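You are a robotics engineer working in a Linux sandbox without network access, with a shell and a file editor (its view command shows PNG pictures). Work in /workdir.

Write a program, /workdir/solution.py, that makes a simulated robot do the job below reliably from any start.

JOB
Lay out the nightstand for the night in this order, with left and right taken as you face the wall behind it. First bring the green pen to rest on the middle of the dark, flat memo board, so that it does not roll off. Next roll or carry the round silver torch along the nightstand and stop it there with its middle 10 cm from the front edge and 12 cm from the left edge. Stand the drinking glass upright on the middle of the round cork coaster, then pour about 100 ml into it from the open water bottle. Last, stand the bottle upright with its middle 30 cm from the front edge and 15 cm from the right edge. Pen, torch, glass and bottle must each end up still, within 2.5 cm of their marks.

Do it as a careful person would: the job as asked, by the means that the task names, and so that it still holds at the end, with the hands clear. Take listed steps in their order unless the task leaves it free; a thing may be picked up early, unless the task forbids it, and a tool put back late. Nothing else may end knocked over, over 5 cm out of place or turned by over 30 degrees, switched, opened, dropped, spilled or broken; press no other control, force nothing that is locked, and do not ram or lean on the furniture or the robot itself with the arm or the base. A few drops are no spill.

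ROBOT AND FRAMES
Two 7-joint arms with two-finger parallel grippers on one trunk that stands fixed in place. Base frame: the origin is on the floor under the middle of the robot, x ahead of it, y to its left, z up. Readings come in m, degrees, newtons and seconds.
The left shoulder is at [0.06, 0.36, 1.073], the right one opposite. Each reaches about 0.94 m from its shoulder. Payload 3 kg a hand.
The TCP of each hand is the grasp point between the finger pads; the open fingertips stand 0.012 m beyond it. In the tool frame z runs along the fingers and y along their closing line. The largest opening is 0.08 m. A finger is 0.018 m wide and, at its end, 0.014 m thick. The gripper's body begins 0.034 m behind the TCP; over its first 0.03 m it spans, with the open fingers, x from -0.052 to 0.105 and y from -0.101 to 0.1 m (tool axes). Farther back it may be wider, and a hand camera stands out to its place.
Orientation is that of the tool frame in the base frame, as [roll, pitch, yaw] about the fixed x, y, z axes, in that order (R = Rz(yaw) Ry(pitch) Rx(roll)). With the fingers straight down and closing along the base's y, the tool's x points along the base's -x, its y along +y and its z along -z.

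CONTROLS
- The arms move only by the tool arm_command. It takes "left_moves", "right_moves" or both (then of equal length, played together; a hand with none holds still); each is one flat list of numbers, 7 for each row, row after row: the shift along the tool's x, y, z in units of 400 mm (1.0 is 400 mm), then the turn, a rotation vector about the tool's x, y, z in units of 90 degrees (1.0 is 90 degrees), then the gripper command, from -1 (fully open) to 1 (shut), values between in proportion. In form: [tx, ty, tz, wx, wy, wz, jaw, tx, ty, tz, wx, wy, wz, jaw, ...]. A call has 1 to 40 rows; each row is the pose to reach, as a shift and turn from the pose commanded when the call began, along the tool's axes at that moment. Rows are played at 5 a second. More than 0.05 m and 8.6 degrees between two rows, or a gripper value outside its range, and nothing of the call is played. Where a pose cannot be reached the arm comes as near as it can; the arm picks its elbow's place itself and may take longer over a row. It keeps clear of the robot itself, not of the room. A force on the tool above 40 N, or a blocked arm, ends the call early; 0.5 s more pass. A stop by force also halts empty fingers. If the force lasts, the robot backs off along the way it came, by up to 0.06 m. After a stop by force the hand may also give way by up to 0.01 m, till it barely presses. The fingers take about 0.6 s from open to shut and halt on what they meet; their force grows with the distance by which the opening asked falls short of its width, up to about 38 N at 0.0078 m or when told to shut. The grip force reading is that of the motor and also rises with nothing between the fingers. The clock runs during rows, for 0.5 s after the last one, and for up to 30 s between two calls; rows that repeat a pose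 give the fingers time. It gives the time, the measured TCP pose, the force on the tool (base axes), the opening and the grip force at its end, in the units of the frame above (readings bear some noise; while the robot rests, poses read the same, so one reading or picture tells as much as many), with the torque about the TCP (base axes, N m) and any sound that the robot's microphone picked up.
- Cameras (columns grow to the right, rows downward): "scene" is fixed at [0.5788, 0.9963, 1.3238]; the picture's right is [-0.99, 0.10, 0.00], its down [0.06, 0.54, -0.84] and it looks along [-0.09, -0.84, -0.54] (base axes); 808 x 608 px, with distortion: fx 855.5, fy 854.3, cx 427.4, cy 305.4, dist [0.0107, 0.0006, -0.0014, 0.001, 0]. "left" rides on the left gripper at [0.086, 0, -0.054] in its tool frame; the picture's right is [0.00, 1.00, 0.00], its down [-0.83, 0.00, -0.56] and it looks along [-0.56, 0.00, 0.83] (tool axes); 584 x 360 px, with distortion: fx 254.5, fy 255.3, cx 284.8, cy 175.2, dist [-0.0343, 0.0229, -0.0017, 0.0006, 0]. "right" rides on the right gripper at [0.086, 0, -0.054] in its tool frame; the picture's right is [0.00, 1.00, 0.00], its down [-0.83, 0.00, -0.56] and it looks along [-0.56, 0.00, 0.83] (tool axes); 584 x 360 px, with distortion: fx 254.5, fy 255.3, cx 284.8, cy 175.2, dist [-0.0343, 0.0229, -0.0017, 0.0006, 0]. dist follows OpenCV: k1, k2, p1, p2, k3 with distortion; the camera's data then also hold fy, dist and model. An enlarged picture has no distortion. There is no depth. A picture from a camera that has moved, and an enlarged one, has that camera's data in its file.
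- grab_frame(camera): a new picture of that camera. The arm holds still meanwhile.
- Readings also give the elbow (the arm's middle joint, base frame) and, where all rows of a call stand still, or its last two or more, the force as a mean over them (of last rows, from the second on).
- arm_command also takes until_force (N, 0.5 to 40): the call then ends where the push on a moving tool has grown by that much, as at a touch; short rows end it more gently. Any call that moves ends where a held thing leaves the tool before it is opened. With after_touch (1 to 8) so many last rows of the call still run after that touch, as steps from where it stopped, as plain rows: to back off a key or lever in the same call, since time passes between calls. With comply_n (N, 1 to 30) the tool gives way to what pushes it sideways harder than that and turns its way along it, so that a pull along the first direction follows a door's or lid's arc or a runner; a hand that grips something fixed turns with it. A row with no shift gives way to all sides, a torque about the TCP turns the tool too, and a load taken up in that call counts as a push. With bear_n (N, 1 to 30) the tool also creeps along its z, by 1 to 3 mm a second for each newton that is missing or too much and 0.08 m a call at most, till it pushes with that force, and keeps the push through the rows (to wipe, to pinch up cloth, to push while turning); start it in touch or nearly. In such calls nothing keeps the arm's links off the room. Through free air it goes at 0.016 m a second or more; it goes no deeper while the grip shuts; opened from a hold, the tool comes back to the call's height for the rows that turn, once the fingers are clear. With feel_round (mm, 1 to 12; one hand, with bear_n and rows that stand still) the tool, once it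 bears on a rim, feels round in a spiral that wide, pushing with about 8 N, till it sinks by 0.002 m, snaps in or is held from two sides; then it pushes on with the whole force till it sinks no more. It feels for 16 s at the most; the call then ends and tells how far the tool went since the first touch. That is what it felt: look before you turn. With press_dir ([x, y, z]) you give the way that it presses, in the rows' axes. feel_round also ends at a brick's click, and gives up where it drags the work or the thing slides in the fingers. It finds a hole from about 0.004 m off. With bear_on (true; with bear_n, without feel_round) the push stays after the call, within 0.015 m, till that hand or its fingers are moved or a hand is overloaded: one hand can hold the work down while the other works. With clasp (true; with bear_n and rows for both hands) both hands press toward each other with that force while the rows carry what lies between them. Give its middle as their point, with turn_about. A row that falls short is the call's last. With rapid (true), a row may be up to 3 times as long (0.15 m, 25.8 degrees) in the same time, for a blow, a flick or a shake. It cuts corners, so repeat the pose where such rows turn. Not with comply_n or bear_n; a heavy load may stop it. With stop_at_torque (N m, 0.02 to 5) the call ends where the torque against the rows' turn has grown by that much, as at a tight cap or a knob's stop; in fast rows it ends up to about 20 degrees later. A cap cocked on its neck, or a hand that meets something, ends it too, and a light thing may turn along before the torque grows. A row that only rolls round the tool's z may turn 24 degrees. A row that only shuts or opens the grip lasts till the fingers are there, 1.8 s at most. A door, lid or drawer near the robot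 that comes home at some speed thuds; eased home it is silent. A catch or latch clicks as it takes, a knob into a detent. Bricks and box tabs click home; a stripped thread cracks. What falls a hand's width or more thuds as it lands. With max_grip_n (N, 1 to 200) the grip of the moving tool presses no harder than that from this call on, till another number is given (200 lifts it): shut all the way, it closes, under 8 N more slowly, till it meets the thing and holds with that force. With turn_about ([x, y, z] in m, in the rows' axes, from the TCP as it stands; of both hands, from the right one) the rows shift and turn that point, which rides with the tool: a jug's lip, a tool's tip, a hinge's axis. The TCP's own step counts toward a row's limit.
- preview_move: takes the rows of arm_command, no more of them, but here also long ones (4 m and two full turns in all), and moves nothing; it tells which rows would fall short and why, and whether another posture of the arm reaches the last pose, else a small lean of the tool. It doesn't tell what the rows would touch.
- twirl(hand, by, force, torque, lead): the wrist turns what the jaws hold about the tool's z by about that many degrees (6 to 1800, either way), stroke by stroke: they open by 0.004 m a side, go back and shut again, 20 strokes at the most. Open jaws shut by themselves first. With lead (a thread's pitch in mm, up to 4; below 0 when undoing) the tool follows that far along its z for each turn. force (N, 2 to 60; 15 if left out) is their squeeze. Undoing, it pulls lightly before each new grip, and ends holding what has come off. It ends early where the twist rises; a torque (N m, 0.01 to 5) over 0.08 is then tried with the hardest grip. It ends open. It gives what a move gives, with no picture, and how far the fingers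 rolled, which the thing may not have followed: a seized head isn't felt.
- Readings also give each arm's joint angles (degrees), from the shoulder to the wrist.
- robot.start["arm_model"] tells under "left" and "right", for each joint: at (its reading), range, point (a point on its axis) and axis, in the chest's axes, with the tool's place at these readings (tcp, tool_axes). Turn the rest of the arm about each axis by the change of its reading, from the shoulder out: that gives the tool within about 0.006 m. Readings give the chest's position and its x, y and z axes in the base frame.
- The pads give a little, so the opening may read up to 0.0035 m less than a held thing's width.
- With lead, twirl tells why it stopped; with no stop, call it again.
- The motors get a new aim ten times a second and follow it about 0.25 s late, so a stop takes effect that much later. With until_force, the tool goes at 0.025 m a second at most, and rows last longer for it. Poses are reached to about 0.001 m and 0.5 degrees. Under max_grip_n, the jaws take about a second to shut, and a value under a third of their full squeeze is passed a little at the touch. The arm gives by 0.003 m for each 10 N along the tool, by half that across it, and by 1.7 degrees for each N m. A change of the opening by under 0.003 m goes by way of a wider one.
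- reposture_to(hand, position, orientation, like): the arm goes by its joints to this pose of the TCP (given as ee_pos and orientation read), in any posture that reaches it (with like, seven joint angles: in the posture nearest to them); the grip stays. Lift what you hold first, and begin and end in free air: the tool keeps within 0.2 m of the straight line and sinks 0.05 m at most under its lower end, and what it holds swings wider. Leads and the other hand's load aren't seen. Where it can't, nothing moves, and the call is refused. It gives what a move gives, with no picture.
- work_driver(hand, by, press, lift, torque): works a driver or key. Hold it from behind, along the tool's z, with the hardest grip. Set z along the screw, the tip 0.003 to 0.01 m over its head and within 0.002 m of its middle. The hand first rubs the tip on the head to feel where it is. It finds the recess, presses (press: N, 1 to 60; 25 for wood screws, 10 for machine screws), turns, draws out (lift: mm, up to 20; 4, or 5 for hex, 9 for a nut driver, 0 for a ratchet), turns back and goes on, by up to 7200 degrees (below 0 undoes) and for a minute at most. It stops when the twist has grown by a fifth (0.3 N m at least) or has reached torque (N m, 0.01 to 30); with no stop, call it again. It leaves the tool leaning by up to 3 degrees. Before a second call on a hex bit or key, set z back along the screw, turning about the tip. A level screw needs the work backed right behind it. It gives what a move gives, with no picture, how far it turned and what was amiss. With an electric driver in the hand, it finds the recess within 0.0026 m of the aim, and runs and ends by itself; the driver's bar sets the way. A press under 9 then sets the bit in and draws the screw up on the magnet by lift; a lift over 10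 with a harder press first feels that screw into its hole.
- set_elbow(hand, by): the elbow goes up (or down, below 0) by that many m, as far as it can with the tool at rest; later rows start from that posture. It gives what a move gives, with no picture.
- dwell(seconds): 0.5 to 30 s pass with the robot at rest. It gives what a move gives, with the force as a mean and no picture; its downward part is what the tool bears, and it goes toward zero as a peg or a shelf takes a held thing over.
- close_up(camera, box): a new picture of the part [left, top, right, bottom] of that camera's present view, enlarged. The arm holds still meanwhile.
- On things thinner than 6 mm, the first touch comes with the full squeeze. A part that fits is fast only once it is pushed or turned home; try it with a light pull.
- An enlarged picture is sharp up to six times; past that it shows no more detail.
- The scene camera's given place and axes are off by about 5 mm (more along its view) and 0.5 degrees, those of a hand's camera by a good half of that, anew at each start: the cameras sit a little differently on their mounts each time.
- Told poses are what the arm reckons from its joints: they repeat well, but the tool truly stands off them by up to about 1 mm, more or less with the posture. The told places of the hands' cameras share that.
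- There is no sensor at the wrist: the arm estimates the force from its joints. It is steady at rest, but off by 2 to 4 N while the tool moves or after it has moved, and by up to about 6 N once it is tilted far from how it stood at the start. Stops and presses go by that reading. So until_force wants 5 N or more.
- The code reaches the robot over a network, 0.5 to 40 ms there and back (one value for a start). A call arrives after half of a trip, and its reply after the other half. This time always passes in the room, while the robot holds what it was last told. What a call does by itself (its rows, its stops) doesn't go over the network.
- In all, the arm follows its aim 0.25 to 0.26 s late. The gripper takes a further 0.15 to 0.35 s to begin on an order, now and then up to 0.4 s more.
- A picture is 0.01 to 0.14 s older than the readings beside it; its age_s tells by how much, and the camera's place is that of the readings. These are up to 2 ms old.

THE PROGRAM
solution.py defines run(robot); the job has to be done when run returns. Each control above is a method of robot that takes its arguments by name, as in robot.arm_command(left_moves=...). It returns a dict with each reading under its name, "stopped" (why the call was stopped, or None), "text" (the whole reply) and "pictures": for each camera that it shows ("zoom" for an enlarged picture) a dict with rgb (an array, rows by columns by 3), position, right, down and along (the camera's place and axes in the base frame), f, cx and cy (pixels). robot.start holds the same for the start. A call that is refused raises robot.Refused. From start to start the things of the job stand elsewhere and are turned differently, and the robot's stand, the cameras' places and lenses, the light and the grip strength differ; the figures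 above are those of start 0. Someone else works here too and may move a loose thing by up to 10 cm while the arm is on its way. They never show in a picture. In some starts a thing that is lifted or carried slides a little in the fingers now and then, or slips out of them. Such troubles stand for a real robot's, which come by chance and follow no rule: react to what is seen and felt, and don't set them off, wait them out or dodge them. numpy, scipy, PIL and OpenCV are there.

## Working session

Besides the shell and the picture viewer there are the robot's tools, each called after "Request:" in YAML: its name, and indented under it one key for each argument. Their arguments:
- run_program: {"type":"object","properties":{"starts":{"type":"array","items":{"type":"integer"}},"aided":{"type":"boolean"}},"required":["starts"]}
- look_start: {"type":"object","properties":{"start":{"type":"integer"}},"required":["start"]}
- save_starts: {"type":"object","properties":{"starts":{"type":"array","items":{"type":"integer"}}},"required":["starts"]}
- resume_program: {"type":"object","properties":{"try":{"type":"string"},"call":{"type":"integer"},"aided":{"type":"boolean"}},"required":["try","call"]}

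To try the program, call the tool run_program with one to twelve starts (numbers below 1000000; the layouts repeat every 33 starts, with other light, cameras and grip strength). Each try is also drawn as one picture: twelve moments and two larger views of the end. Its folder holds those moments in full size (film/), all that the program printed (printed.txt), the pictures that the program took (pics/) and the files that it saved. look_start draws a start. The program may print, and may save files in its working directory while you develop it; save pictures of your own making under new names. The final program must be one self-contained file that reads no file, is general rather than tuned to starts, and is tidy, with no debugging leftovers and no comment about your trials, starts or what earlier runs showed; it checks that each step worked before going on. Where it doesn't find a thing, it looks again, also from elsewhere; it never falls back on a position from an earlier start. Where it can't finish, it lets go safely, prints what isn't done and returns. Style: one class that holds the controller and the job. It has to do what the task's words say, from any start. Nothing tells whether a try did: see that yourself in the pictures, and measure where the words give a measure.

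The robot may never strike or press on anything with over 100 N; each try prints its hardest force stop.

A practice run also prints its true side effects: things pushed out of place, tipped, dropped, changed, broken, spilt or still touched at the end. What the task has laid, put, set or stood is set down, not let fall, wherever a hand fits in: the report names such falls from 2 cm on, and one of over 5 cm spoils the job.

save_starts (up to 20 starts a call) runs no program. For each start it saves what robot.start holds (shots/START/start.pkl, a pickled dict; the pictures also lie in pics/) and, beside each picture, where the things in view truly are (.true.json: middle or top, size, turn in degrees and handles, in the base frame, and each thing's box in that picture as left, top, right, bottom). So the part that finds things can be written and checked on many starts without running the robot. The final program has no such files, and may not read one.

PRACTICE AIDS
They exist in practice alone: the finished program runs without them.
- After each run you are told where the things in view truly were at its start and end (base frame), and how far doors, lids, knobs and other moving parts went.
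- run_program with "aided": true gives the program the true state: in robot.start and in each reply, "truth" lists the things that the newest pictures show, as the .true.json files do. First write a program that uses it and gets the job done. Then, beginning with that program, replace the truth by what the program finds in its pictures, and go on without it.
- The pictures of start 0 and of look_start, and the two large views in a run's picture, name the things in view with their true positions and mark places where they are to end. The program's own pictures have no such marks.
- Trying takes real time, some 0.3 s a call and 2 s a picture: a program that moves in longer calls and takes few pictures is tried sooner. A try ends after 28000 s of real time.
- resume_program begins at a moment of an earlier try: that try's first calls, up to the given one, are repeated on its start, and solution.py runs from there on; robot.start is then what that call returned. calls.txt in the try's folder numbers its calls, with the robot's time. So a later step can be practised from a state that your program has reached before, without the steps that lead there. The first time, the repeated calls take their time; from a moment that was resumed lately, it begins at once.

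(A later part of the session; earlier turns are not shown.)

View /workdir/dev/m1.png

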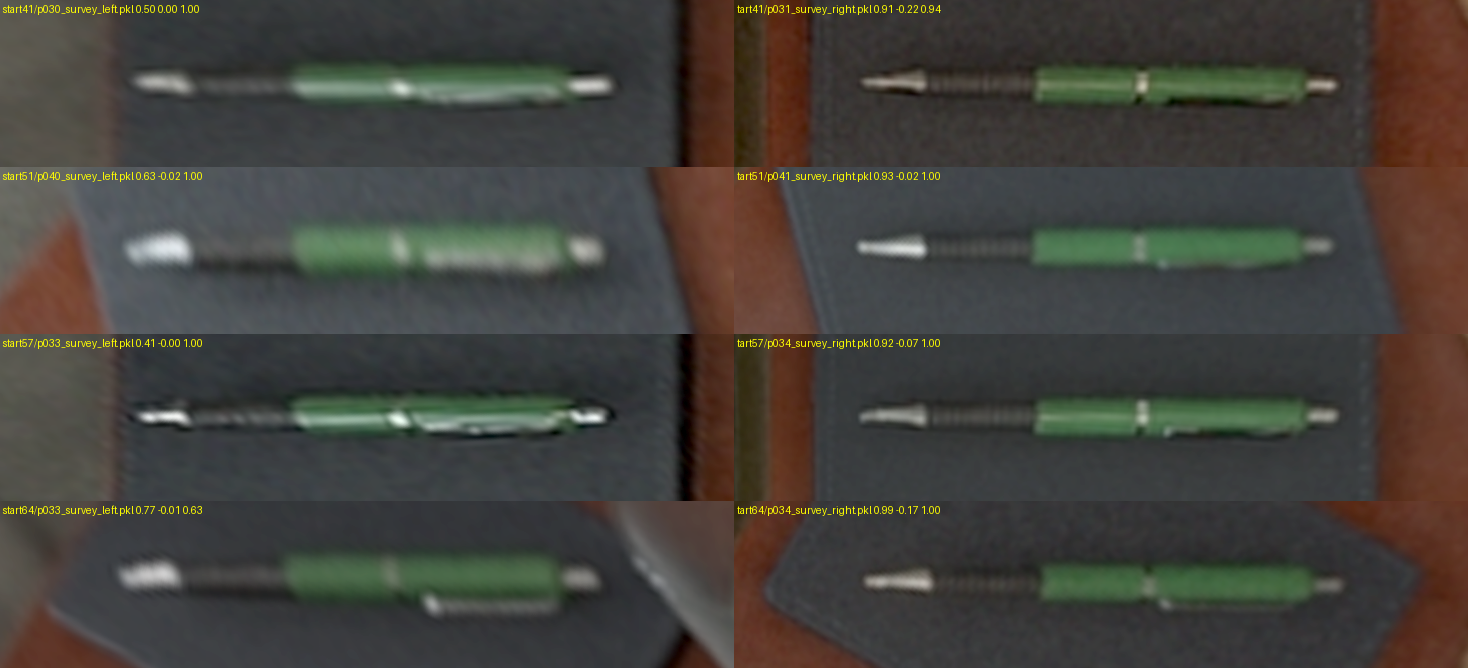

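```bash
cd /workdir/dev; wc -l parts/*; cat parts/00_head.py parts/10_geom.py
```

```text
  102 parts/00_head.py
    8 parts/05_log.py
  214 parts/10_geom.py
  207 parts/20_plan.py
   62 parts/30_ctrl.py
   14 parts/40_see.py
   56 parts/41_aided.py
  180 parts/42_see.py
   59 parts/45_pour.py
   70 parts/46_pourtest.py
  119 parts/50_job.py
   23 parts/60_collect.py
 1114 total
"""Lays out a nightstand: pen on the memo board, torch on its mark, glass on the coaster, a pour, bottle on its mark.

A pose is [x, y, z, heading, pitch, lean_x, lean_y] in m and degrees: the fingers point straight down, are pitched
toward the heading and then leaned by a level rotation vector. A thing is [x, y, z of its foot, yaw]. Places on the
nightstand (u, v) count from the middle of its front edge, u toward the wall and v to the left.
"""
from itertools import product

import cv2
import numpy as np
from scipy.ndimage import map_coordinates
from scipy.optimize import least_squares
from scipy.spatial.transform import Rotation, Slerp

HANDS = ('left', 'right')
OTHER = {'left': 'right', 'right': 'left'}
HEADINGS = {'left': (-225, 95), 'right': (-95, 225)}
WATCH = {'left': [0.09, 0.3, 0.99, -10, 0, -20, 0], 'right': [0.09, -0.27, 1.0, 10, 0, 20, 0]}    # from the front edge
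WIDE = 0.08

TOP, DEPTH, WIDTH = 0.55, 0.40, 0.55
MARKS = {'torch': (0.10, WIDTH / 2 - 0.12), 'bottle': (0.30, 0.15 - WIDTH / 2)}
RESTS_ON = {'pen': 'board', 'glass': 'coaster'}
POUR_ML = 100

# Round things: places along the axis and the radius at each. Lying ones have their axis at the given height.
PROFILES = {
    'pen': ([-0.071, -0.054, 0.072], [0.001, 0.005, 0.005]),
    'torch': ([-0.083, -0.04, -0.025, 0.083], [0.022, 0.022, 0.0155, 0.0155]),
    'coaster': ([0, 0.006], [0.05, 0.05]),
    'glass': ([0, 0.092], [0.0355, 0.04]),
    'bottle': ([0, 0.108, 0.12, 0.131, 0.142, 0.152, 0.157, 0.1595, 0.162, 0.175],
               [0.028, 0.028, 0.0255, 0.021, 0.017, 0.0135, 0.0125, 0.0152, 0.0124, 0.0124]),
}
LYING = {'pen': 0.006, 'torch': 0.0205}
SAG = {'torch': 0.05}    # its thin end lies lower
BOARD = (0.11, 0.172)
THICKNESS = {'board': 0.007, 'coaster': 0.006}

# How the round things show: for each part its cue, its profile, and whether each of its two ends has an edge.
PARTS = {
    'pen': [('green', ([-0.018, 0.061], [0.004, 0.004]), (1, 1)), ('grey', ([-0.052, -0.02], [0.004, 0.0045]), (0, 0)),
            ('light', ([-0.068, -0.054], [0.002, 0.0035]), (0, 0))],
    'torch': [('grey', ([-0.083, -0.04, -0.025, 0.082], [0.0212, 0.0212, 0.0153, 0.0153]), (1, 1))],
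    'coaster': [('cork', PROFILES['coaster'], (1, 1))],
    'glass': [('grey', PROFILES['glass'], (1, 1))],
    'bottle': [('grey', ([0, 0.108, 0.12, 0.131, 0.152], [0.0287, 0.0287, 0.026, 0.0217, 0.014]), (1, 0)),
               ('light', ([0.158, 0.16], [0.0152, 0.0152]), (1, 1))],
}
# Straight edges that tell where the nightstand is and how the cameras sit: its top and the switch plate over it in
# (u, v, z), and a finger's dark pad in the tool frame.
TOP_EDGES = [[(0.001, -0.26, 0.535), (0.001, 0.26, 0.535)], [(0.02, -0.274, 0.546), (0.22, -0.274, 0.546)],
             [(0.02, 0.276, 0.546), (0.17, 0.276, 0.546)]]
PLATE_EDGES = [[(0.402, -0.14, 0.778), (0.402, 0.22, 0.778)], [(0.406, -0.14, 0.866), (0.406, 0.22, 0.866)],
               [(0.404, -0.147, 0.785), (0.404, -0.147, 0.86)], [(0.404, 0.2235, 0.785), (0.404, 0.2235, 0.86)]]
PAD_EDGES = [[(0.009, 0.041, 0.0102), (0.009, 0.048, 0.0102)], [(0.009, 0.0495, 0.008), (0.009, 0.0495, -0.005)],
             [(0.009, 0.0463, -0.0075), (0.009, 0.0398, -0.014)]]

# Kinds of hold: the squeeze in N, and the least and greatest opening that tell of a good one.
HOLDS = {'pen': (25, 0.005, 0.0135), 'torch': (40, 0.024, 0.036), 'rim': (40, 0.0004, 0.009),
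         'neck': (40, 0.02, 0.037), 'body': (40, 0.049, 0.059)}
# Grips to try on each thing: kind, opening on the way in, and how unwelcome it is. A fence drags and does not hold.
GRIPS = {
    'pen': (('pen', 0.026, 0), ('pen', 0.018, 1.5), ('fence', 0.033, 3), ('fence', 0.044, 3)),
    'torch': (('torch', 0.052, 0), ('torch', 0.042, 1.5)),
    'glass': (('rim', 0.026, 0),),
    'bottle': (('neck', 0.056, 0), ('body', WIDE, 1)),
}

# What stands round the things, as blocks (low corner, high corner, slanted faces as normal and point) in (u, v, z).
FURNITURE = [
    ((0.408, -2, 0), (2, 2, 2), []),                                                         # wall
    ((0.397, -0.16, 0.765), (2, 0.3, 0.88), []),                                             # light switches
    ((0.19, 0.065, 0), (0.39, 0.26, 2), [((-0.113, 0, 1), (0.216, 0, 0.583))]),              # telephone
    ((0.203, 0.161, 0), (0.38, 0.211, 2), [((-0.113, 0, 1), (0.203, 0, 0.614))]),            # its handset
    ((0.176, 0.185, 0), (0.2, 0.28, 0.59), []),                                              # its cord
    ((0.352, -0.213, 0), (0.388, -0.177, 0.567), []),                                        # the bottle's lid
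    ((0.22, -2, 0), (2, -0.19, 0.9), [((-0.66, 0.75, 0), (0.343, -0.19, 0))]),               # right pillow
    ((0.205, 0.205, 0), (2, 2, 0.97), [((-0.913, 0, 0.407), (0.205, 0, 0.58))]),             # left pillow
    ((-2, 0.28, 0), (2, 2, 0.575), []),                                                      # left bed
    ((-2, -2, 0), (2, -0.3, 0.575), []),                                                     # right bed
    ((-0.02, -2, 0), (0.22, -0.42, 0.95), []),                                               # bag on the bed
    ((-0.2, -2, 0), (0.2, -0.52, 1.09), []),                                                 # its handles
]
STAND = ((-2, -0.5, 0), (0.165, 0.5, 0.74), [])
SAFE, ROOMY = 0.002, 0.02    # the least gap that a plan may leave, and the gap past which it gains nothing


class NightstandJob:
    def __init__(self, robot):
        self.robot = robot
        self.state = robot.start
        self.chains = {hand: self.read_chain(hand) for hand in HANDS}
        self.pose = {hand: self.read_pose(hand) for hand in HANDS}
        self.opening = {hand: WIDE for hand in HANDS}
        self.origin = np.array([0.38, 0.0, 0.0])
        self.mounts = {hand: np.zeros(6) for hand in HANDS}
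        self.white = {}
        self.things = {}
        self.held = None
        self.poured = 0.0

    # ---------------------------------------------------------------- poses and kinematics

    @staticmethod
    def rotation(pose):
        pose = np.asarray(pose, float)
        flat = np.radians(pose.reshape(-1, 7))
        zero = np.zeros(len(flat))
        turn = (Rotation.from_rotvec(np.c_[zero, zero, flat[:, 3]]) * Rotation.from_rotvec(np.c_[flat[:, 5:], zero])
                * Rotation.from_rotvec(np.c_[zero, -flat[:, 4], zero]))
        return (turn.as_matrix() * [-1, 1, -1]).reshape(*pose.shape[:-1], 3, 3)

    @staticmethod
    def shifted(pose, by):
        pose = np.array(pose, float)
        pose[..., :3] += by
        return pose

    @staticmethod
    def spun(vectors, degrees):
        """Vectors turned about the upright axis."""
        vectors, cos, sin = np.asarray(vectors, float), np.cos(np.radians(degrees)), np.sin(np.radians(degrees))
        x, y, z = np.moveaxis(vectors, -1, 0)
        return np.stack(np.broadcast_arrays(cos * x - sin * y, sin * x + cos * y, z), -1)

    @staticmethod
    def sampled(waypoints, step, turn):
        """Paths (..., waypoint, 7) filled in so that no step is longer than given."""
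        waypoints = np.asarray(waypoints, float)
        rows = [waypoints[..., :1, :]]
        for k in range(waypoints.shape[-2] - 1):
            start = waypoints[..., k:k + 1, :]
            change = waypoints[..., k + 1:k + 2, :] - start
            count = int(np.ceil(max(np.linalg.norm(change[..., :3], axis=-1).max() / step,
                                    np.linalg.norm(change[..., 3:], axis=-1).max() / turn, 1)))
            rows.append(start + change * np.arange(1, count + 1)[:, None] / count)
        return np.concatenate(rows, -2)

    def measured(self, hand):
        turn = Rotation.from_euler('xyz', self.state[hand + '_orientation'], degrees=True)
        return np.array(self.state[hand + '_ee_pos']), turn.as_matrix()

    def joints(self, hand):
        return np.radians(self.state[hand + '_joint angles'])

    def read_pose(self, hand):
        place, turn = self.measured(hand)
        heading, lean, pitch = Rotation.from_matrix(turn * [-1, 1, -1]).as_euler('ZXY', degrees=True)
        return np.r_[place, heading, -pitch, lean, 0]

    def read_chain(self, hand):
        model, chest = self.robot.start['arm_model'][hand], np.array(self.robot.start['chest position'])
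        axes = np.array(model['axis']) / np.linalg.norm(model['axis'], axis=1)[:, None]
        return dict(at=np.radians(model['at']), range=np.radians(model['range']), points=model['point'] + chest,
                    axes=axes, cross=np.array([np.cross(np.eye(3), axis) for axis in axes]), tcp=model['tcp'] + chest,
                    tool=Rotation.from_matrix(np.transpose(model['tool_axes'])).as_matrix())

    def forward(self, hand, angles):
        """Tool place and axes, and each joint's point and axis, for a batch of postures."""
        chain = self.chains[hand]
        turn, shift = np.tile(np.eye(3), (len(angles), 1, 1)), np.zeros((len(angles), 3))
        points, axes = np.empty((2, len(angles), 7, 3))
        for j, cross in enumerate(chain['cross']):
            points[:, j], axes[:, j] = turn @ chain['points'][j] + shift, turn @ chain['axes'][j]
            angle = (angles[:, j] - chain['at'][j])[:, None, None]
            turn = turn @ (np.eye(3) + np.sin(angle) * cross + (1 - np.cos(angle)) * (cross @ cross))
            shift = points[:, j] - turn @ chain['points'][j]
        return turn @ chain['tcp'] + shift, turn @ chain['tool'], points, axes

    def trace(self, hand, paths):
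        """Follows paths from the present posture. Gives each one's ease (degrees left to the nearest joint limit,
        stretched elbow or wrist flip; below zero it cannot be followed) and the arm's spheres along it."""
        low, high = self.chains[hand]['range'].T.copy()
        low[3] = np.radians(40)
        angles = np.tile(self.joints(hand), (len(paths), 1))
        turns, ease, spheres = self.rotation(paths), np.full(len(paths), 30.0), []
        for k in range(paths.shape[1]):
            before = angles
            for _ in range(3):
                place, turn, points, axes = self.forward(hand, angles)
                jacobian = np.concatenate([np.cross(axes, place[:, None] - points), axes], 2)
                error = np.c_[paths[:, k, :3] - place,
                              Rotation.from_matrix(turns[:, k] @ turn.transpose(0, 2, 1)).as_rotvec()]
                normal = jacobian.transpose(0, 2, 1) @ jacobian + 1e-4 * np.eye(6)
                angles = angles + (jacobian @ np.linalg.solve(normal, error[..., None]))[..., 0]
            if k:
                spare = np.degrees(np.minimum(angles - low, high - angles).min(1))
                ease = np.minimum.reduce([ease, spare, 45 - np.degrees(np.abs(angles - before).max(1))])
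                ease[np.linalg.norm(error[:, :3], axis=1) > 0.003] = -30
            spheres.append(self.arm_spheres(points, axes))
        return ease, np.stack(spheres, 1)

    # ---------------------------------------------------------------- shapes and clearance

    @staticmethod
    def arm_spheres(points, axes):
        """Wrist, forearm and elbow as spheres (x, y, z, radius)."""
        along, aside, radius = np.array([[0, 0, 0.2, 0.4, 0.6, 0.8, 1], [0, 0.08, 0.07, 0.045, 0, 0, 0],
                                         [0.06, 0.055, 0.055, 0.06, 0.075, 0.08, 0.08]])[..., None]
        centres = points[:, 5:6] + along * (points[:, 3:4] - points[:, 5:6]) + aside * axes[:, 5:6]
        return np.concatenate([centres, np.broadcast_to(radius, (len(points), 7, 1))], 2)

    @staticmethod
    def finger_spheres(opening):
        return np.array([(x, side * (opening / 2 + out * thick), z, 0) for x, side, out, (z, thick) in product(
            (-0.009, 0.009), (-1, 1), (0, 1), ((0.012, 0.014), (-0.009, 0.0145), (-0.022, 0.021), (-0.034, 0.0265)))])

    @staticmethod
    def hand_spheres():
        """The hand without its fingers, in the tool frame: palm, the box on its back, camera, mount and wrist."""
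        outline = ((0.007, -0.035), (0.02, -0.035), (0.023, -0.047), (0.026, -0.06), (0.03, -0.08), (0.032, -0.1))
        palm = [(side * x, y, z, 0) for side, (x, z), y in product((-1, 1), outline, np.linspace(-0.1, 0.1, 15))]
        box = product((-0.052, -0.035), (-0.016, 0, 0.016), (-0.044, -0.066, -0.088), (0,))
        camera = [(0.086 - 0.56 * a - 0.83 * b, y, -0.054 + 0.83 * a - 0.56 * b, 0)
                  for a, b, y in product(*[(-0.0135, 0.0135)] * 3)]
        rest = [(0.086, 0, -0.054, 0.0135), (0.068, 0, -0.07, 0.009), (0.05, 0, -0.085, 0.009),
                (0, 0, -0.13, 0.046), (0, 0, -0.175, 0.05), (0, 0, -0.225, 0.052),
                (0, 0.06, -0.125, 0.03), (0, -0.06, -0.125, 0.03)]
        return np.array(palm + list(box) + camera + rest)

    @staticmethod
    def axis_frame(name, thing):
        """Origin of a round thing's profile and its axes, the last of them along its length."""
        cos, sin = np.cos(np.radians(thing[3])), np.sin(np.radians(thing[3]))
        if name in LYING:
            return thing[:3] + [0, 0, LYING[name]], np.array([[-sin, cos, 0], [0, 0, 1], [cos, sin, 0]])
        return thing[:3], np.eye(3)

    def surface(self, name, thing, around=12):
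        """Points on the skin of a round thing."""
        places, radii = PROFILES[name]
        along = np.linspace(places[0], places[-1], 10)[:, None]
        angle, radius = np.arange(around) * 2 * np.pi / around, np.interp(along, places, radii)
        local = np.stack(np.broadcast_arrays(radius * np.cos(angle), radius * np.sin(angle), along), -1)
        origin, axes = self.axis_frame(name, thing)
        return origin + local.reshape(-1, 3) @ axes

    def distance(self, name, thing, points):
        """About how far points lie outside a round thing."""
        (places, radii), (origin, axes) = PROFILES[name], self.axis_frame(name, thing)
        x, y, along = np.moveaxis((points - origin) @ axes.T, -1, 0)
        return np.maximum.reduce([np.hypot(x, y) - np.interp(along, places, radii),
                                  along - places[-1], places[0] - along])

    def overhang(self, name, points):
        """How far points lie beside the board or the coaster, seen from above."""
        local = self.spun(points - self.things[name][:3], -self.things[name][3])[..., :2]
        if name == 'board':
            return (np.abs(local) - np.divide(BOARD, 2)).max(-1)
        return np.linalg.norm(local, axis=-1) - PROFILES[name][1][0]

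    @staticmethod
    def top(name):
        return TOP + THICKNESS[name]

    @staticmethod
    def block_distance(block, points):
        low, high, faces = block
        gaps = [np.maximum(low[k] - points[..., k], points[..., k] - high[k]) for k in range(3)]
        gaps += [(points - point) @ (normal / np.linalg.norm(normal)) for normal, point in faces]
        return np.maximum.reduce(gaps)

    def obstacles(self, skip):
        """Distance functions of everything in the room but the things named."""
        def flat(gap):
            return np.where(gap < 0.001, gap, gap + ROOMY)    # flat tops may be skimmed

        found = [lambda p, block=block: self.block_distance(block, p - self.origin) for block in FURNITURE]
        found += [lambda p: self.block_distance(STAND, p), lambda p: flat(p[..., 2] - TOP)]
        for name in set(self.things) - set(skip):
            if name in RESTS_ON.values():
                found.append(lambda p, name=name: flat(np.maximum(self.overhang(name, p) - 0.003, p[..., 2] - self.top(name))))
            else:
                found.append(lambda p, name=name: self.distance(name, self.things[name], p))
        return found

    def clearance(self, poses, spheres, obstacles):
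        """The least gap, up to ROOMY, between spheres that ride on the tool and the obstacles, for each pose."""
        flat = np.reshape(poses, (-1, 7))
        turns, least = self.rotation(flat), np.full(len(flat), ROOMY)
        cell = np.unique(np.floor(spheres[:, :3] / 0.07 + 0.5), axis=0, return_inverse=True)[1].ravel()
        for group in (spheres[cell == k] for k in range(cell.max() + 1)):
            middle = group[:, :3].mean(0)
            reach = 1.2 * (np.linalg.norm(group[:, :3] - middle, axis=1) + group[:, 3]).max()
            centres = flat[:, :3] + turns @ middle
            for gap in obstacles:
                near = np.flatnonzero(gap(centres) - reach < ROOMY)
                if len(near):
                    points = flat[near, None, :3] + group[:, :3] @ turns[near].transpose(0, 2, 1)
                    least[near] = np.minimum(least[near], (gap(points) - group[:, 3]).min(1))
        return least.reshape(np.shape(poses)[:-1])

    def tool_spheres(self, opening):
        return np.vstack([self.hand_spheres(), self.finger_spheres(opening)])

    def eased_obstacles(self, name):
        """The obstacles to a thing itself: what it already stands close to counts as farther off."""
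        skin = self.surface(name, self.things[name]) + (0, 0, 0.004)
        return [lambda p, gap=gap, ease=max(0.013 - gap(skin).min(), 0): gap(p) + ease for gap in self.obstacles({name})]

    def arm_clearance(self, hand, paths, spheres, obstacles):
        """The least gap of the arm to the obstacles, and of arm and hand to the other arm, for each path."""
        least = np.min([(gap(spheres[..., :3]) - spheres[..., 3]).min((1, 2)) for gap in obstacles], 0)
        place, turn, points, axes = self.forward(OTHER[hand], self.joints(OTHER[hand])[None])
        bulk = np.array([(0, -0.055, -0.06, 0.075), (0, 0.055, -0.06, 0.075), (0.06, 0, -0.06, 0.05),
                         (0, 0, -0.19, 0.07)])
        theirs = np.r_[self.arm_spheres(points, axes)[0], np.c_[place + bulk[:, :3] @ turn[0].T, bulk[:, 3]]]
        centres = paths[..., None, :3] + bulk[:, :3] @ np.swapaxes(self.rotation(paths), -1, -2)
        ours = np.concatenate([centres, spheres[..., :3]], 2)
        radii = np.r_[bulk[:, 3], spheres[0, 0, :, 3]]
        for sphere in theirs:
            gaps = np.linalg.norm(ours - sphere[:3], axis=-1) - radii - sphere[3]
            least = np.minimum(least, gaps.min((1, 2)) - 0.015)
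        return np.minimum(least, ROOMY)
```

```bash
cd /workdir/dev; cat parts/20_plan.py
```

```text
    # ---------------------------------------------------------------- planning

    @staticmethod
    def tightness(gap, least=SAFE):
        return np.where(gap < least, np.inf, 12 * (1 - np.minimum(gap, ROOMY) / ROOMY) ** 3)

    def best_of(self, hand, options, costs, bodies, checked=slice(None), least=SAFE):
        """Of ways given by waypoints, the cheapest that the arm can follow and whose checked part leaves room for
        the bodies (each its spheres and their obstacles). Gives its cost and its index, or None for that."""
        def room(poses):
            return np.min([self.clearance(poses, *body).min(1) for body in bodies], 0)

        best, order = (np.inf, None), np.flatnonzero(np.isfinite(costs))
        if not len(order):
            return best
        bounds = np.full(len(costs), np.inf)
        bounds[order] = costs[order] + self.tightness(room(options[order][:, checked]), least)
        order = np.argsort(bounds)[:min(np.isfinite(bounds).sum(), 1200)]
        for batch in (order[k:k + 60] for k in range(0, len(order), 60)):
            if bounds[batch[0]] >= best[0] - 0.1:
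                break
            gap = room(self.sampled(options[batch][:, checked], 0.012, 6))
            fine = costs[batch] + self.tightness(gap, least) < best[0]
            if not fine.any():
                continue
            batch, paths = batch[fine], self.sampled(options[batch[fine]], 0.06, 12)
            ease, arm = self.trace(hand, paths)
            gap = np.minimum(gap[fine], self.arm_clearance(hand, paths, arm, bodies[0][1]))
            scores = costs[batch] + self.tightness(gap, least) + self.strain(ease)
            if scores.min() < best[0]:
                best = scores.min(), batch[scores.argmin()]
        return best

    @staticmethod
    def strain(ease):
        return np.where(ease < 3, np.inf, 3 * (np.maximum(15 - ease, 0) / 12) ** 2)

    def ways(self, start, ends):
        """A few ways of the empty hand from a pose to each of some poses, straight or through free air, and their lengths."""
        start, ends = np.broadcast_arrays(start, ends)
        options = [np.stack([start, start, ends, ends], 1)]
        for height, keep in ((0.82, 1), (0.86, 0), (0.86, 0.6)):
            vias = np.stack([start, ends], 1)
            vias[..., 0] = np.minimum(vias[..., 0], self.origin[0] + (0.25 if keep == 1 else 0.15))
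            vias[..., 2] = np.maximum(vias[..., 2], height)
            vias[..., 4:] *= keep
            options.append(np.concatenate([start[:, None], vias, ends[:, None]], 1))
        options = np.stack(options, 1)
        steps = np.diff(options, axis=2)
        lengths = np.maximum(np.linalg.norm(steps[..., :3], axis=-1), np.linalg.norm(steps[..., 3:], axis=-1) / 200)
        return options, lengths.sum(2)

    def way_in(self, grasps):
        """For grasp poses: the pose to look from, the pose just above, and the grasp."""
        above = self.shifted(grasps, (0, 0, 0.025))
        return np.stack([self.shifted(above, -0.06 * self.rotation(grasps)[..., 2]), above, grasps], -2)

    def grasps(self, hand, name, grip):
        """The poses in which a hand could hold a thing, and how awkward each is."""
        thing, (low, high), (kind, opening), rows = self.things[name], HEADINGS[hand], grip, []
        lengthwise = [thing[3] + flip for flip in range(-360, 361, 180) if low <= thing[3] + flip <= high]
        around = np.arange(low, high + 1, 10)
        if kind in ('pen', 'fence'):
            askew = (0,) if kind == 'pen' else (-15, 15, -30, 30) if opening < 0.04 else (-45, 45)
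            for heading, along, pitch, lean, skew in product(lengthwise, np.arange(-3, 3) * 0.015, (0, -12, 12, -24, -35),
                                                             (0, -4, 4), askew):
                tilt, bank = np.radians([abs(pitch), abs(lean)])
                height = 0.0015 + 0.012 * np.cos(tilt) + 0.009 * np.sin(tilt) + (opening / 2 + 0.014) * np.sin(bank)
                rows.append([*self.spun([along, 0, height], thing[3]), heading + skew, pitch, lean, 0,
                             (along / 0.03) ** 2 + (pitch / 25) ** 2 + (lean / 3.5) ** 2 + (skew / 45) ** 2])
        elif kind == 'torch':
            for heading, along, pitch, lean in product(lengthwise, (0.021, 0.034), (0, -12, 12, -24, -35),
                                                       (0, -6, 6, -12, 12)):
                rows.append([*self.spun([along, 0, 0.022 + abs(lean) / 6000], thing[3]), heading, pitch, lean, 0,
                             (along - 0.021) * 60 + (pitch / 30) ** 2 + (lean / 15) ** 2])
        elif kind == 'rim':
            for heading, side, pitch in product(around, (-1, 1), (0, -15, 15, -28, 28, -38, 38)):
                rows.append([*self.spun([0, side * 0.0377, 0.083], heading), heading, pitch, -2.5 * side, 0,
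                             (pitch / 28) ** 2])
        elif kind == 'neck':
            for heading, pitch in product(around, (0, -15, 15, -30, 30, -45, 42)):
                rows.append([0, 0, 0.16, heading, pitch, 0, 0, (pitch / 40) ** 2])
        else:
            for heading, dip in product(np.arange(138, 241, 6) * (1 if hand == 'right' else -1), (20, 26, 32)):
                rows.append([*self.spun([0.003, 0, 0.099], heading), heading, dip - 90, 0, 0, (dip / 30) ** 2])
        rows = np.array(rows)
        return self.shifted(rows[:, :7], thing[:3]), rows[:, 7]

    def mark(self, name):
        """Where a thing is to end: the middle of its foot."""
        if name in MARKS:
            return self.origin + [*MARKS[name], TOP]
        return np.r_[self.things[RESTS_ON[name]][:2], self.top(RESTS_ON[name])]

    def targets(self, name, purpose):
        """Places to set a thing down as [x, y, z, turn], and how unwelcome each is."""
        thing = self.things[name]
        if purpose == 'mark':
            turns = np.arange(-120, 121, 15.0)
            costs = (turns / 120) ** 2
            if name in LYING:
                lengthwise = 90 + (self.things['board'][3] if name == 'pen' else 0)
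                turns = np.clip(turns[2:-2] + (lengthwise - thing[3] + 90) % 180 - 90, -135, 135)
                costs = (turns / 120) ** 2 + 3 * np.sin(np.radians(thing[3] + turns - lengthwise)) ** 2
            return np.c_[np.tile(self.mark(name), (len(turns), 1)), turns], costs
        behind = name == 'bottle' and self.miss('glass') < 0.03
        handy = self.origin + ((0.24, -0.15, TOP) if behind else (0.075, -0.045, TOP))
        if purpose == 'drag':
            spots = thing[:3] + self.spun(np.outer((-0.085, -0.06, -0.035, 0.035, 0.06, 0.085), (0, 1, 0)), thing[3])
            turns, costs = (0,), np.abs(spots - handy)[:, 0] * 40
            costs[spots[:, 0] < self.origin[0] + 0.06] = np.inf
        else:
            spots = self.origin + list(product(np.arange(0.06, 0.33, 0.03), np.arange(-0.18, 0.19, 0.03), (TOP,)))
            turns, costs = (0, -45, 45, -90, 90), np.linalg.norm(spots - handy, axis=1) * 20
            costs[np.linalg.norm(spots - self.mark(name), axis=1) < 0.05] = np.inf
            costs[np.linalg.norm(spots - thing[:3], axis=1) < 0.05] = np.inf
        skins = spots[:, None] + self.surface(name, thing) - thing[:3] + (0, 0, 0.004)
        costs = costs + self.tightness(np.min([gap(skins).min(1) for gap in self.eased_obstacles(name)], 0), 0.008)
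        chosen = [k for k in np.argsort(costs)[:8] if np.isfinite(costs[k])]
        return (np.array([[*spots[k], turn] for k in chosen for turn in turns]).reshape(-1, 4),
                np.array([costs[k] + (turn / 120) ** 2 for k in chosen for turn in turns]))

    def placings(self, name, grasps, grip, purpose):
        """For each grasp and target: the hand's pose at the target, and its cost with the room that is left there."""
        thing, (targets, costs) = self.things[name], self.targets(name, purpose)
        poses = np.repeat(grasps[:, None], len(targets), 1)
        poses[..., :3] = targets[:, :3] + self.spun(grasps[:, None, :3] - thing[:3], targets[:, 3])
        poses[..., 3] += targets[:, 3]
        gap = self.clearance(self.way_in(poses), self.tool_spheres(grip[1]), self.obstacles({name})).min(-1)
        skins = np.array([self.surface(name, target + [0, 0, 0.004, thing[3]]) for target in targets])
        room = np.min([distance(skins).min(1) for distance in self.eased_obstacles(name)], 0)
        return poses, costs + self.tightness(gap) + self.tightness(room) / 2

    def plan_grasp(self, hand, name, grip, purpose):
        """The best way for a hand to take a thing so that it can also set it down: cost, way there, way in."""
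        grasps, costs = self.grasps(hand, name, grip)
        tool, entries = self.tool_spheres(grip[1]), self.sampled(self.way_in(grasps), 0.03, 10)
        costs = costs + self.tightness(self.clearance(entries, tool, self.obstacles({name})).min(1))
        chosen = [k for k in np.argsort(costs)[:160] if np.isfinite(costs[k])]
        if not chosen or not len(self.targets(name, purpose)[0]):
            return np.inf, None, None
        grasps, costs, entries = grasps[chosen], costs[chosen], self.way_in(grasps[chosen])
        places, place_costs = self.placings(name, grasps, grip, purpose)
        ways, lengths = self.ways(self.pose[hand], entries[:, 0])
        ranked = np.argsort(place_costs, 1)[:, :4]
        g, w, p = np.indices((len(grasps), ways.shape[1], ranked.shape[1])).reshape(3, -1)
        p = ranked[g, p]
        options = np.concatenate([ways[g, w], entries[g, 2:], self.way_in(places[g, p])[:, ::-2]], 1)
        costs = costs[g] + place_costs[g, p] + lengths[g, w] + (lengths[g, 0] > 0.04)
        cost, k = self.best_of(hand, options, costs, [(tool, self.obstacles(()))], slice(4))
        return (cost, None, None) if k is None else (cost, ways[g[k], w[k]], entries[g[k]])

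    def plan_fetch(self, name, hands, aim):
        """Hand, grip, purpose and ways: straight to the mark if that goes well, else to a handier place first."""
        choices = []
        for (kind, opening, extra), hand in product(GRIPS[name], hands):
            if aim == 'mark' or aim == 'pour' and (kind, hand) == ('body', 'right'):
                choices.append((extra, hand, (kind, opening), 'drag' if kind == 'fence' else 'mark'))
            if kind != 'fence':
                choices.append((extra + 6, hand, (kind, opening), 'aside'))
        best = (np.inf,)
        for extra, hand, grip, purpose in sorted(choices):
            if extra < best[0] - 2:
                cost, way, entry = self.plan_grasp(hand, name, grip, purpose)
                if cost + extra < best[0]:
                    best = cost + extra, hand, grip, purpose, way, entry
        if len(best) > 1: print(f'  plan {name}: {best[1:4]} cost {best[0]:.1f} pose', np.round(best[5][2] - np.r_[self.things[name][:3], 0, 0, 0, 0], 3).tolist())  # DEV
        return best[1:]

    def loaded_bodies(self, hand):
        """The hand and the thing that it holds, each as spheres in the tool frame with what they must keep off."""
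        name, grasp = self.held
        skin = (self.surface(name, self.things[name]) - grasp[:3]) @ self.rotation(grasp)
        return [(self.tool_spheres(self.state[hand + '_gripper_width']), self.obstacles({name})),
                (np.c_[skin, np.zeros(len(skin))], self.eased_obstacles(name))]

    def plan_carry(self, hand, ends, costs, tails):
        """A low and roomy way of the held thing to above one of the end poses, from which its tail can follow."""
        name, grasp = self.held
        start, level = self.pose[hand], grasp[2] - self.things[name][2] + self.top('board')
        grid = np.array(list(product(np.arange(0.04, 0.37, 0.04), np.arange(-0.2, 0.21, 0.04), (0,))))
        grid += self.origin + start[:3] * (1, 1, 0) - self.foot(hand)[:3] * (1, 1, 0)
        options, prices, picks = [], [], []
        for k, rise in product(np.argsort(costs)[:4], (0.011, 0.026, 0.045, 0.075, 0.11)):
            first, last = start.copy(), ends[k].copy()
            first[2] = last[2] = level + rise
            places = np.r_[[first[:3], (first + last)[:3] / 2, last[:3]], grid + (0, 0, level + rise)]
            out, back = (np.linalg.norm(places - end[:3], axis=1) for end in (first, last))
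            for n in np.flatnonzero(out + back < out[2] + 0.14):
                for share in (0, 1) if n in (0, 2) else (out[n] / (out[n] + back[n] + 1e-6),):
                    options.append([start, first, np.r_[places[n], (first + share * (last - first))[3:]], last, *tails[k]])
                    prices.append(costs[k] + 80 * rise + 6 * (out[n] + back[n]) + 0.2 * (n != 1))
                    picks.append(k)
        options = np.array(options)
        for least in (SAFE, -0.004):
            cost, best = self.best_of(hand, options, np.array(prices), self.loaded_bodies(hand), slice(1, 4), least)
            if best is not None:
                print(f'  carry {name}: cost {cost:.1f} rise {options[best, 1, 2] - level:.3f} turn {options[best, 3, 3] - grasp[3]:.0f}')  # DEV
                return options[best, :4], picks[best]
        return None

    def foot(self, hand):
        """Where the held thing is now, while the hand has only been turned about the upright."""
        name, grasp = self.held
        turn = self.pose[hand][3] - grasp[3]
        return np.r_[self.pose[hand][:3] + self.spun(self.things[name][:3] - grasp[:3], turn), self.things[name][3] + turn]
```

```bash
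cd /workdir/dev; cat parts/30_ctrl.py parts/41_aided.py parts/40_see.py
```

```text
    # ---------------------------------------------------------------- moving

    def send(self, hand, places, turns, **options):
        """One call of the arm through these tool poses, reckoned from where the tool stands."""
        place, turn = self.measured(hand)
        jaw = np.full(len(places), 1 - 2 * self.opening[hand] / WIDE)
        rows = np.c_[(places - place) @ turn / 0.4, Rotation.from_matrix(turn.T @ turns).as_rotvec() / (np.pi / 2), jaw]
        self.state = self.robot.arm_command(**{hand + '_moves': rows.ravel().tolist()}, **options)
        return self.state['stopped']

    def move(self, hand, waypoints, step=0.038, turn=7.5, **options):
        """Moves through the waypoints; tells whether the last was reached with no stop."""
        waypoints = [self.pose[hand], *np.reshape(waypoints, (-1, 7))]
        waypoints = waypoints[:1] + [b for a, b in zip(waypoints, waypoints[1:]) if np.abs(b - a).max() > 1e-5]
        path = self.sampled(waypoints, step, turn)
        for first in range(1, len(path), 40):
            rows = path[first:first + 40]
            stopped = self.send(hand, rows[:, :3], self.rotation(rows), **options)
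            place, axes = self.measured(hand)
            misses = np.linalg.norm(path[:, :3] - place, axis=1) + 0.1 * np.linalg.norm(self.rotation(path) - axes, axis=(1, 2))
            if stopped or misses[first + len(rows) - 1] > 0.012:
                print('  stop', hand, str(stopped)[:110].replace('the force on the tool changed by as much as was asked', 'TOUCH').split(';')[0], np.round(place - rows[-1, :3], 4), self.state[hand + '_contact_force'])  # DEV
                self.pose[hand] = np.r_[place, path[misses.argmin(), 3:]]
                return False
        self.pose[hand] = path[-1]
        if not options and np.linalg.norm(self.measured(hand)[0] - path[-1, :3]) > 0.0015:
            self.send(hand, path[-1:, :3], self.rotation(path[-1:]))
        return True

    def set_jaws(self, hand, opening, **options):
        self.opening[hand] = opening
        place, turn = self.measured(hand)
        self.send(hand, np.tile(place, (3, 1)), np.tile(turn, (3, 1, 1)), **options)

    def holds(self, hand, kind):
        _, low, high = HOLDS[kind]
        return low <= self.state[hand + '_gripper_width'] <= high

    def camera(self, hand):
        """Where a hand's camera is now, as its picture would tell it."""
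        start, (place, turn) = self.robot.start, self.measured(hand)
        first = start['pictures'][hand]
        change = turn @ Rotation.from_euler('xyz', start[hand + '_orientation'], degrees=True).as_matrix().T
        moved = {key: change @ first[key] for key in ('right', 'down', 'along')}
        return dict(first, **moved, position=place + change @ np.subtract(first['position'], start[hand + '_ee_pos']))

    def watch(self, hand):
        return self.shifted(WATCH[hand], self.origin)

    def travel(self, hand, end, least=SAFE):
        """Moves an empty hand to a pose by a free way, if there is one."""
        options, lengths = self.ways(self.pose[hand], end[None])
        bodies = [(self.tool_spheres(self.opening[hand]), self.obstacles(()))]
        best = self.best_of(hand, options[0], lengths[0], bodies, least=least)[1]
        return best is not None and self.move(hand, options[0, best])

    def withdraw(self, hand):
        """Brings an empty hand back to where it watches from."""
        if not self.travel(hand, self.watch(hand), least=-0.02):
            self.move(hand, self.ways(self.pose[hand], self.watch(hand)[None])[0][0, 2])
        print('  home', hand, np.round(np.degrees(self.joints(hand))).tolist())  # DEV

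    # ---------------------------------------------------------------- seeing (aided stand-in)

    def absorb(self, reply):
        NM = {'pen': 'pen', 'torch': 'torch', 'memo board': 'board', 'coaster': 'coaster', 'tumbler': 'glass', 'water bottle': 'bottle'}
        for t in reply.get('truth') or []:
            p = t.get('centre', t.get('top'))
            if t['name'] == 'nightstand top':
                self.origin = np.array([p[0] - 0.2, p[1] - 0.0014, 0])
            name = NM.get(t['name'])
            if name and not (self.held and self.held[0] == name):
                yaw = {'pen': t['yaw'] + 180, 'torch': t['yaw'] + 180, 'board': t['yaw']}.get(name, 0)
                new = np.array([p[0], p[1], max(t['foot_top_z'][0], TOP), (yaw + 180) % 360 - 180.])
                old = self.things.get(name)
                if old is not None and (np.linalg.norm(new[:3] - old[:3]) > 0.004 or name not in LYING and t.get('tilt')):
                    print('  MOVED', name, np.round(new - old, 3).tolist(), 'tilt', t.get('tilt'))
                self.things[name] = new

    def snap(self, camera, tag, box=None):
        import pickle
        reply = self.robot.grab_frame(camera=camera) if box is None else self.robot.close_up(camera=camera, box=[int(b) for b in box])
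        pic = reply['pictures'][camera if box is None else 'zoom']
        self.count = getattr(self, 'count', 0) + 1
        state = {k: v for k, v in self.state.items() if k not in ('pictures', 'text', 'truth', 'arm_model')}
        pickle.dump(dict(pic=pic, truth=reply.get('truth'), camera=camera, tag=tag, state=state, held=self.held, pose=dict(self.pose),
                         things={k: v.copy() for k, v in self.things.items()}, origin=self.origin, box=box), open(f'p{self.count:03d}_{tag}_{camera}.pkl', 'wb'))
        self.absorb(reply)
        return pic

    def box_round(self, hand, points, margin):
        pic = self.camera(hand)
        d = points - pic['position']
        uv = np.c_[d @ pic['right'], d @ pic['down']] / (d @ pic['along'])[:, None] * pic['f'] + (pic['cx'], pic['cy'])
        low, high = uv.min(0), uv.max(0)
        pad = margin * (high - low).max()
        return [*np.maximum(low - pad, 0), *np.minimum(high + pad, pic['rgb'].shape[1::-1])]

    def find_nightstand(self):
        self.absorb(self.robot.start)
        true, self.origin = self.origin, np.array([0.38, 0.0, 0.0])
        for hand in HANDS:
            self.move(hand, self.watch(hand))
        for hand in HANDS:
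            self.snap(hand, 'first')
        for hand in HANDS:
            self.move(hand, self.watch(hand))

    def survey(self):
        corners = self.origin + np.array([(-0.02, -0.3, TOP), (-0.02, 0.3, TOP), (0.41, -0.28, TOP), (0.3, 0.25, TOP), (0.4, -0.15, 0.73), (0.4, 0.07, 0.73)])
        for hand in HANDS:
            self.snap(hand, 'survey', self.box_round(hand, corners, 0.0))

    def look_closely(self, hand, name):
        self.snap(hand, ('over_' if self.held else 'near_') + name)
        if self.held and name in RESTS_ON.values():
            self.snap(OTHER[hand], 'side_' + name, self.box_round(OTHER[hand], self.things[name][:3] + [(-0.1, -0.1, 0), (0.1, 0.1, 0), (0.1, -0.1, 0), (-0.1, 0.1, 0)], 0.1))

    # ---------------------------------------------------------------- seeing

    def find_nightstand(self):
        self.survey()
        for hand in HANDS:
            self.move(hand, self.watch(hand))

    def survey(self):
        self.origin, self.things = self.robot.world()

    def look_closely(self, hand, name):
        things = self.robot.world()[1]
        self.things.update({k: v for k, v in things.items() if not self.held or k != self.held[0]})
```

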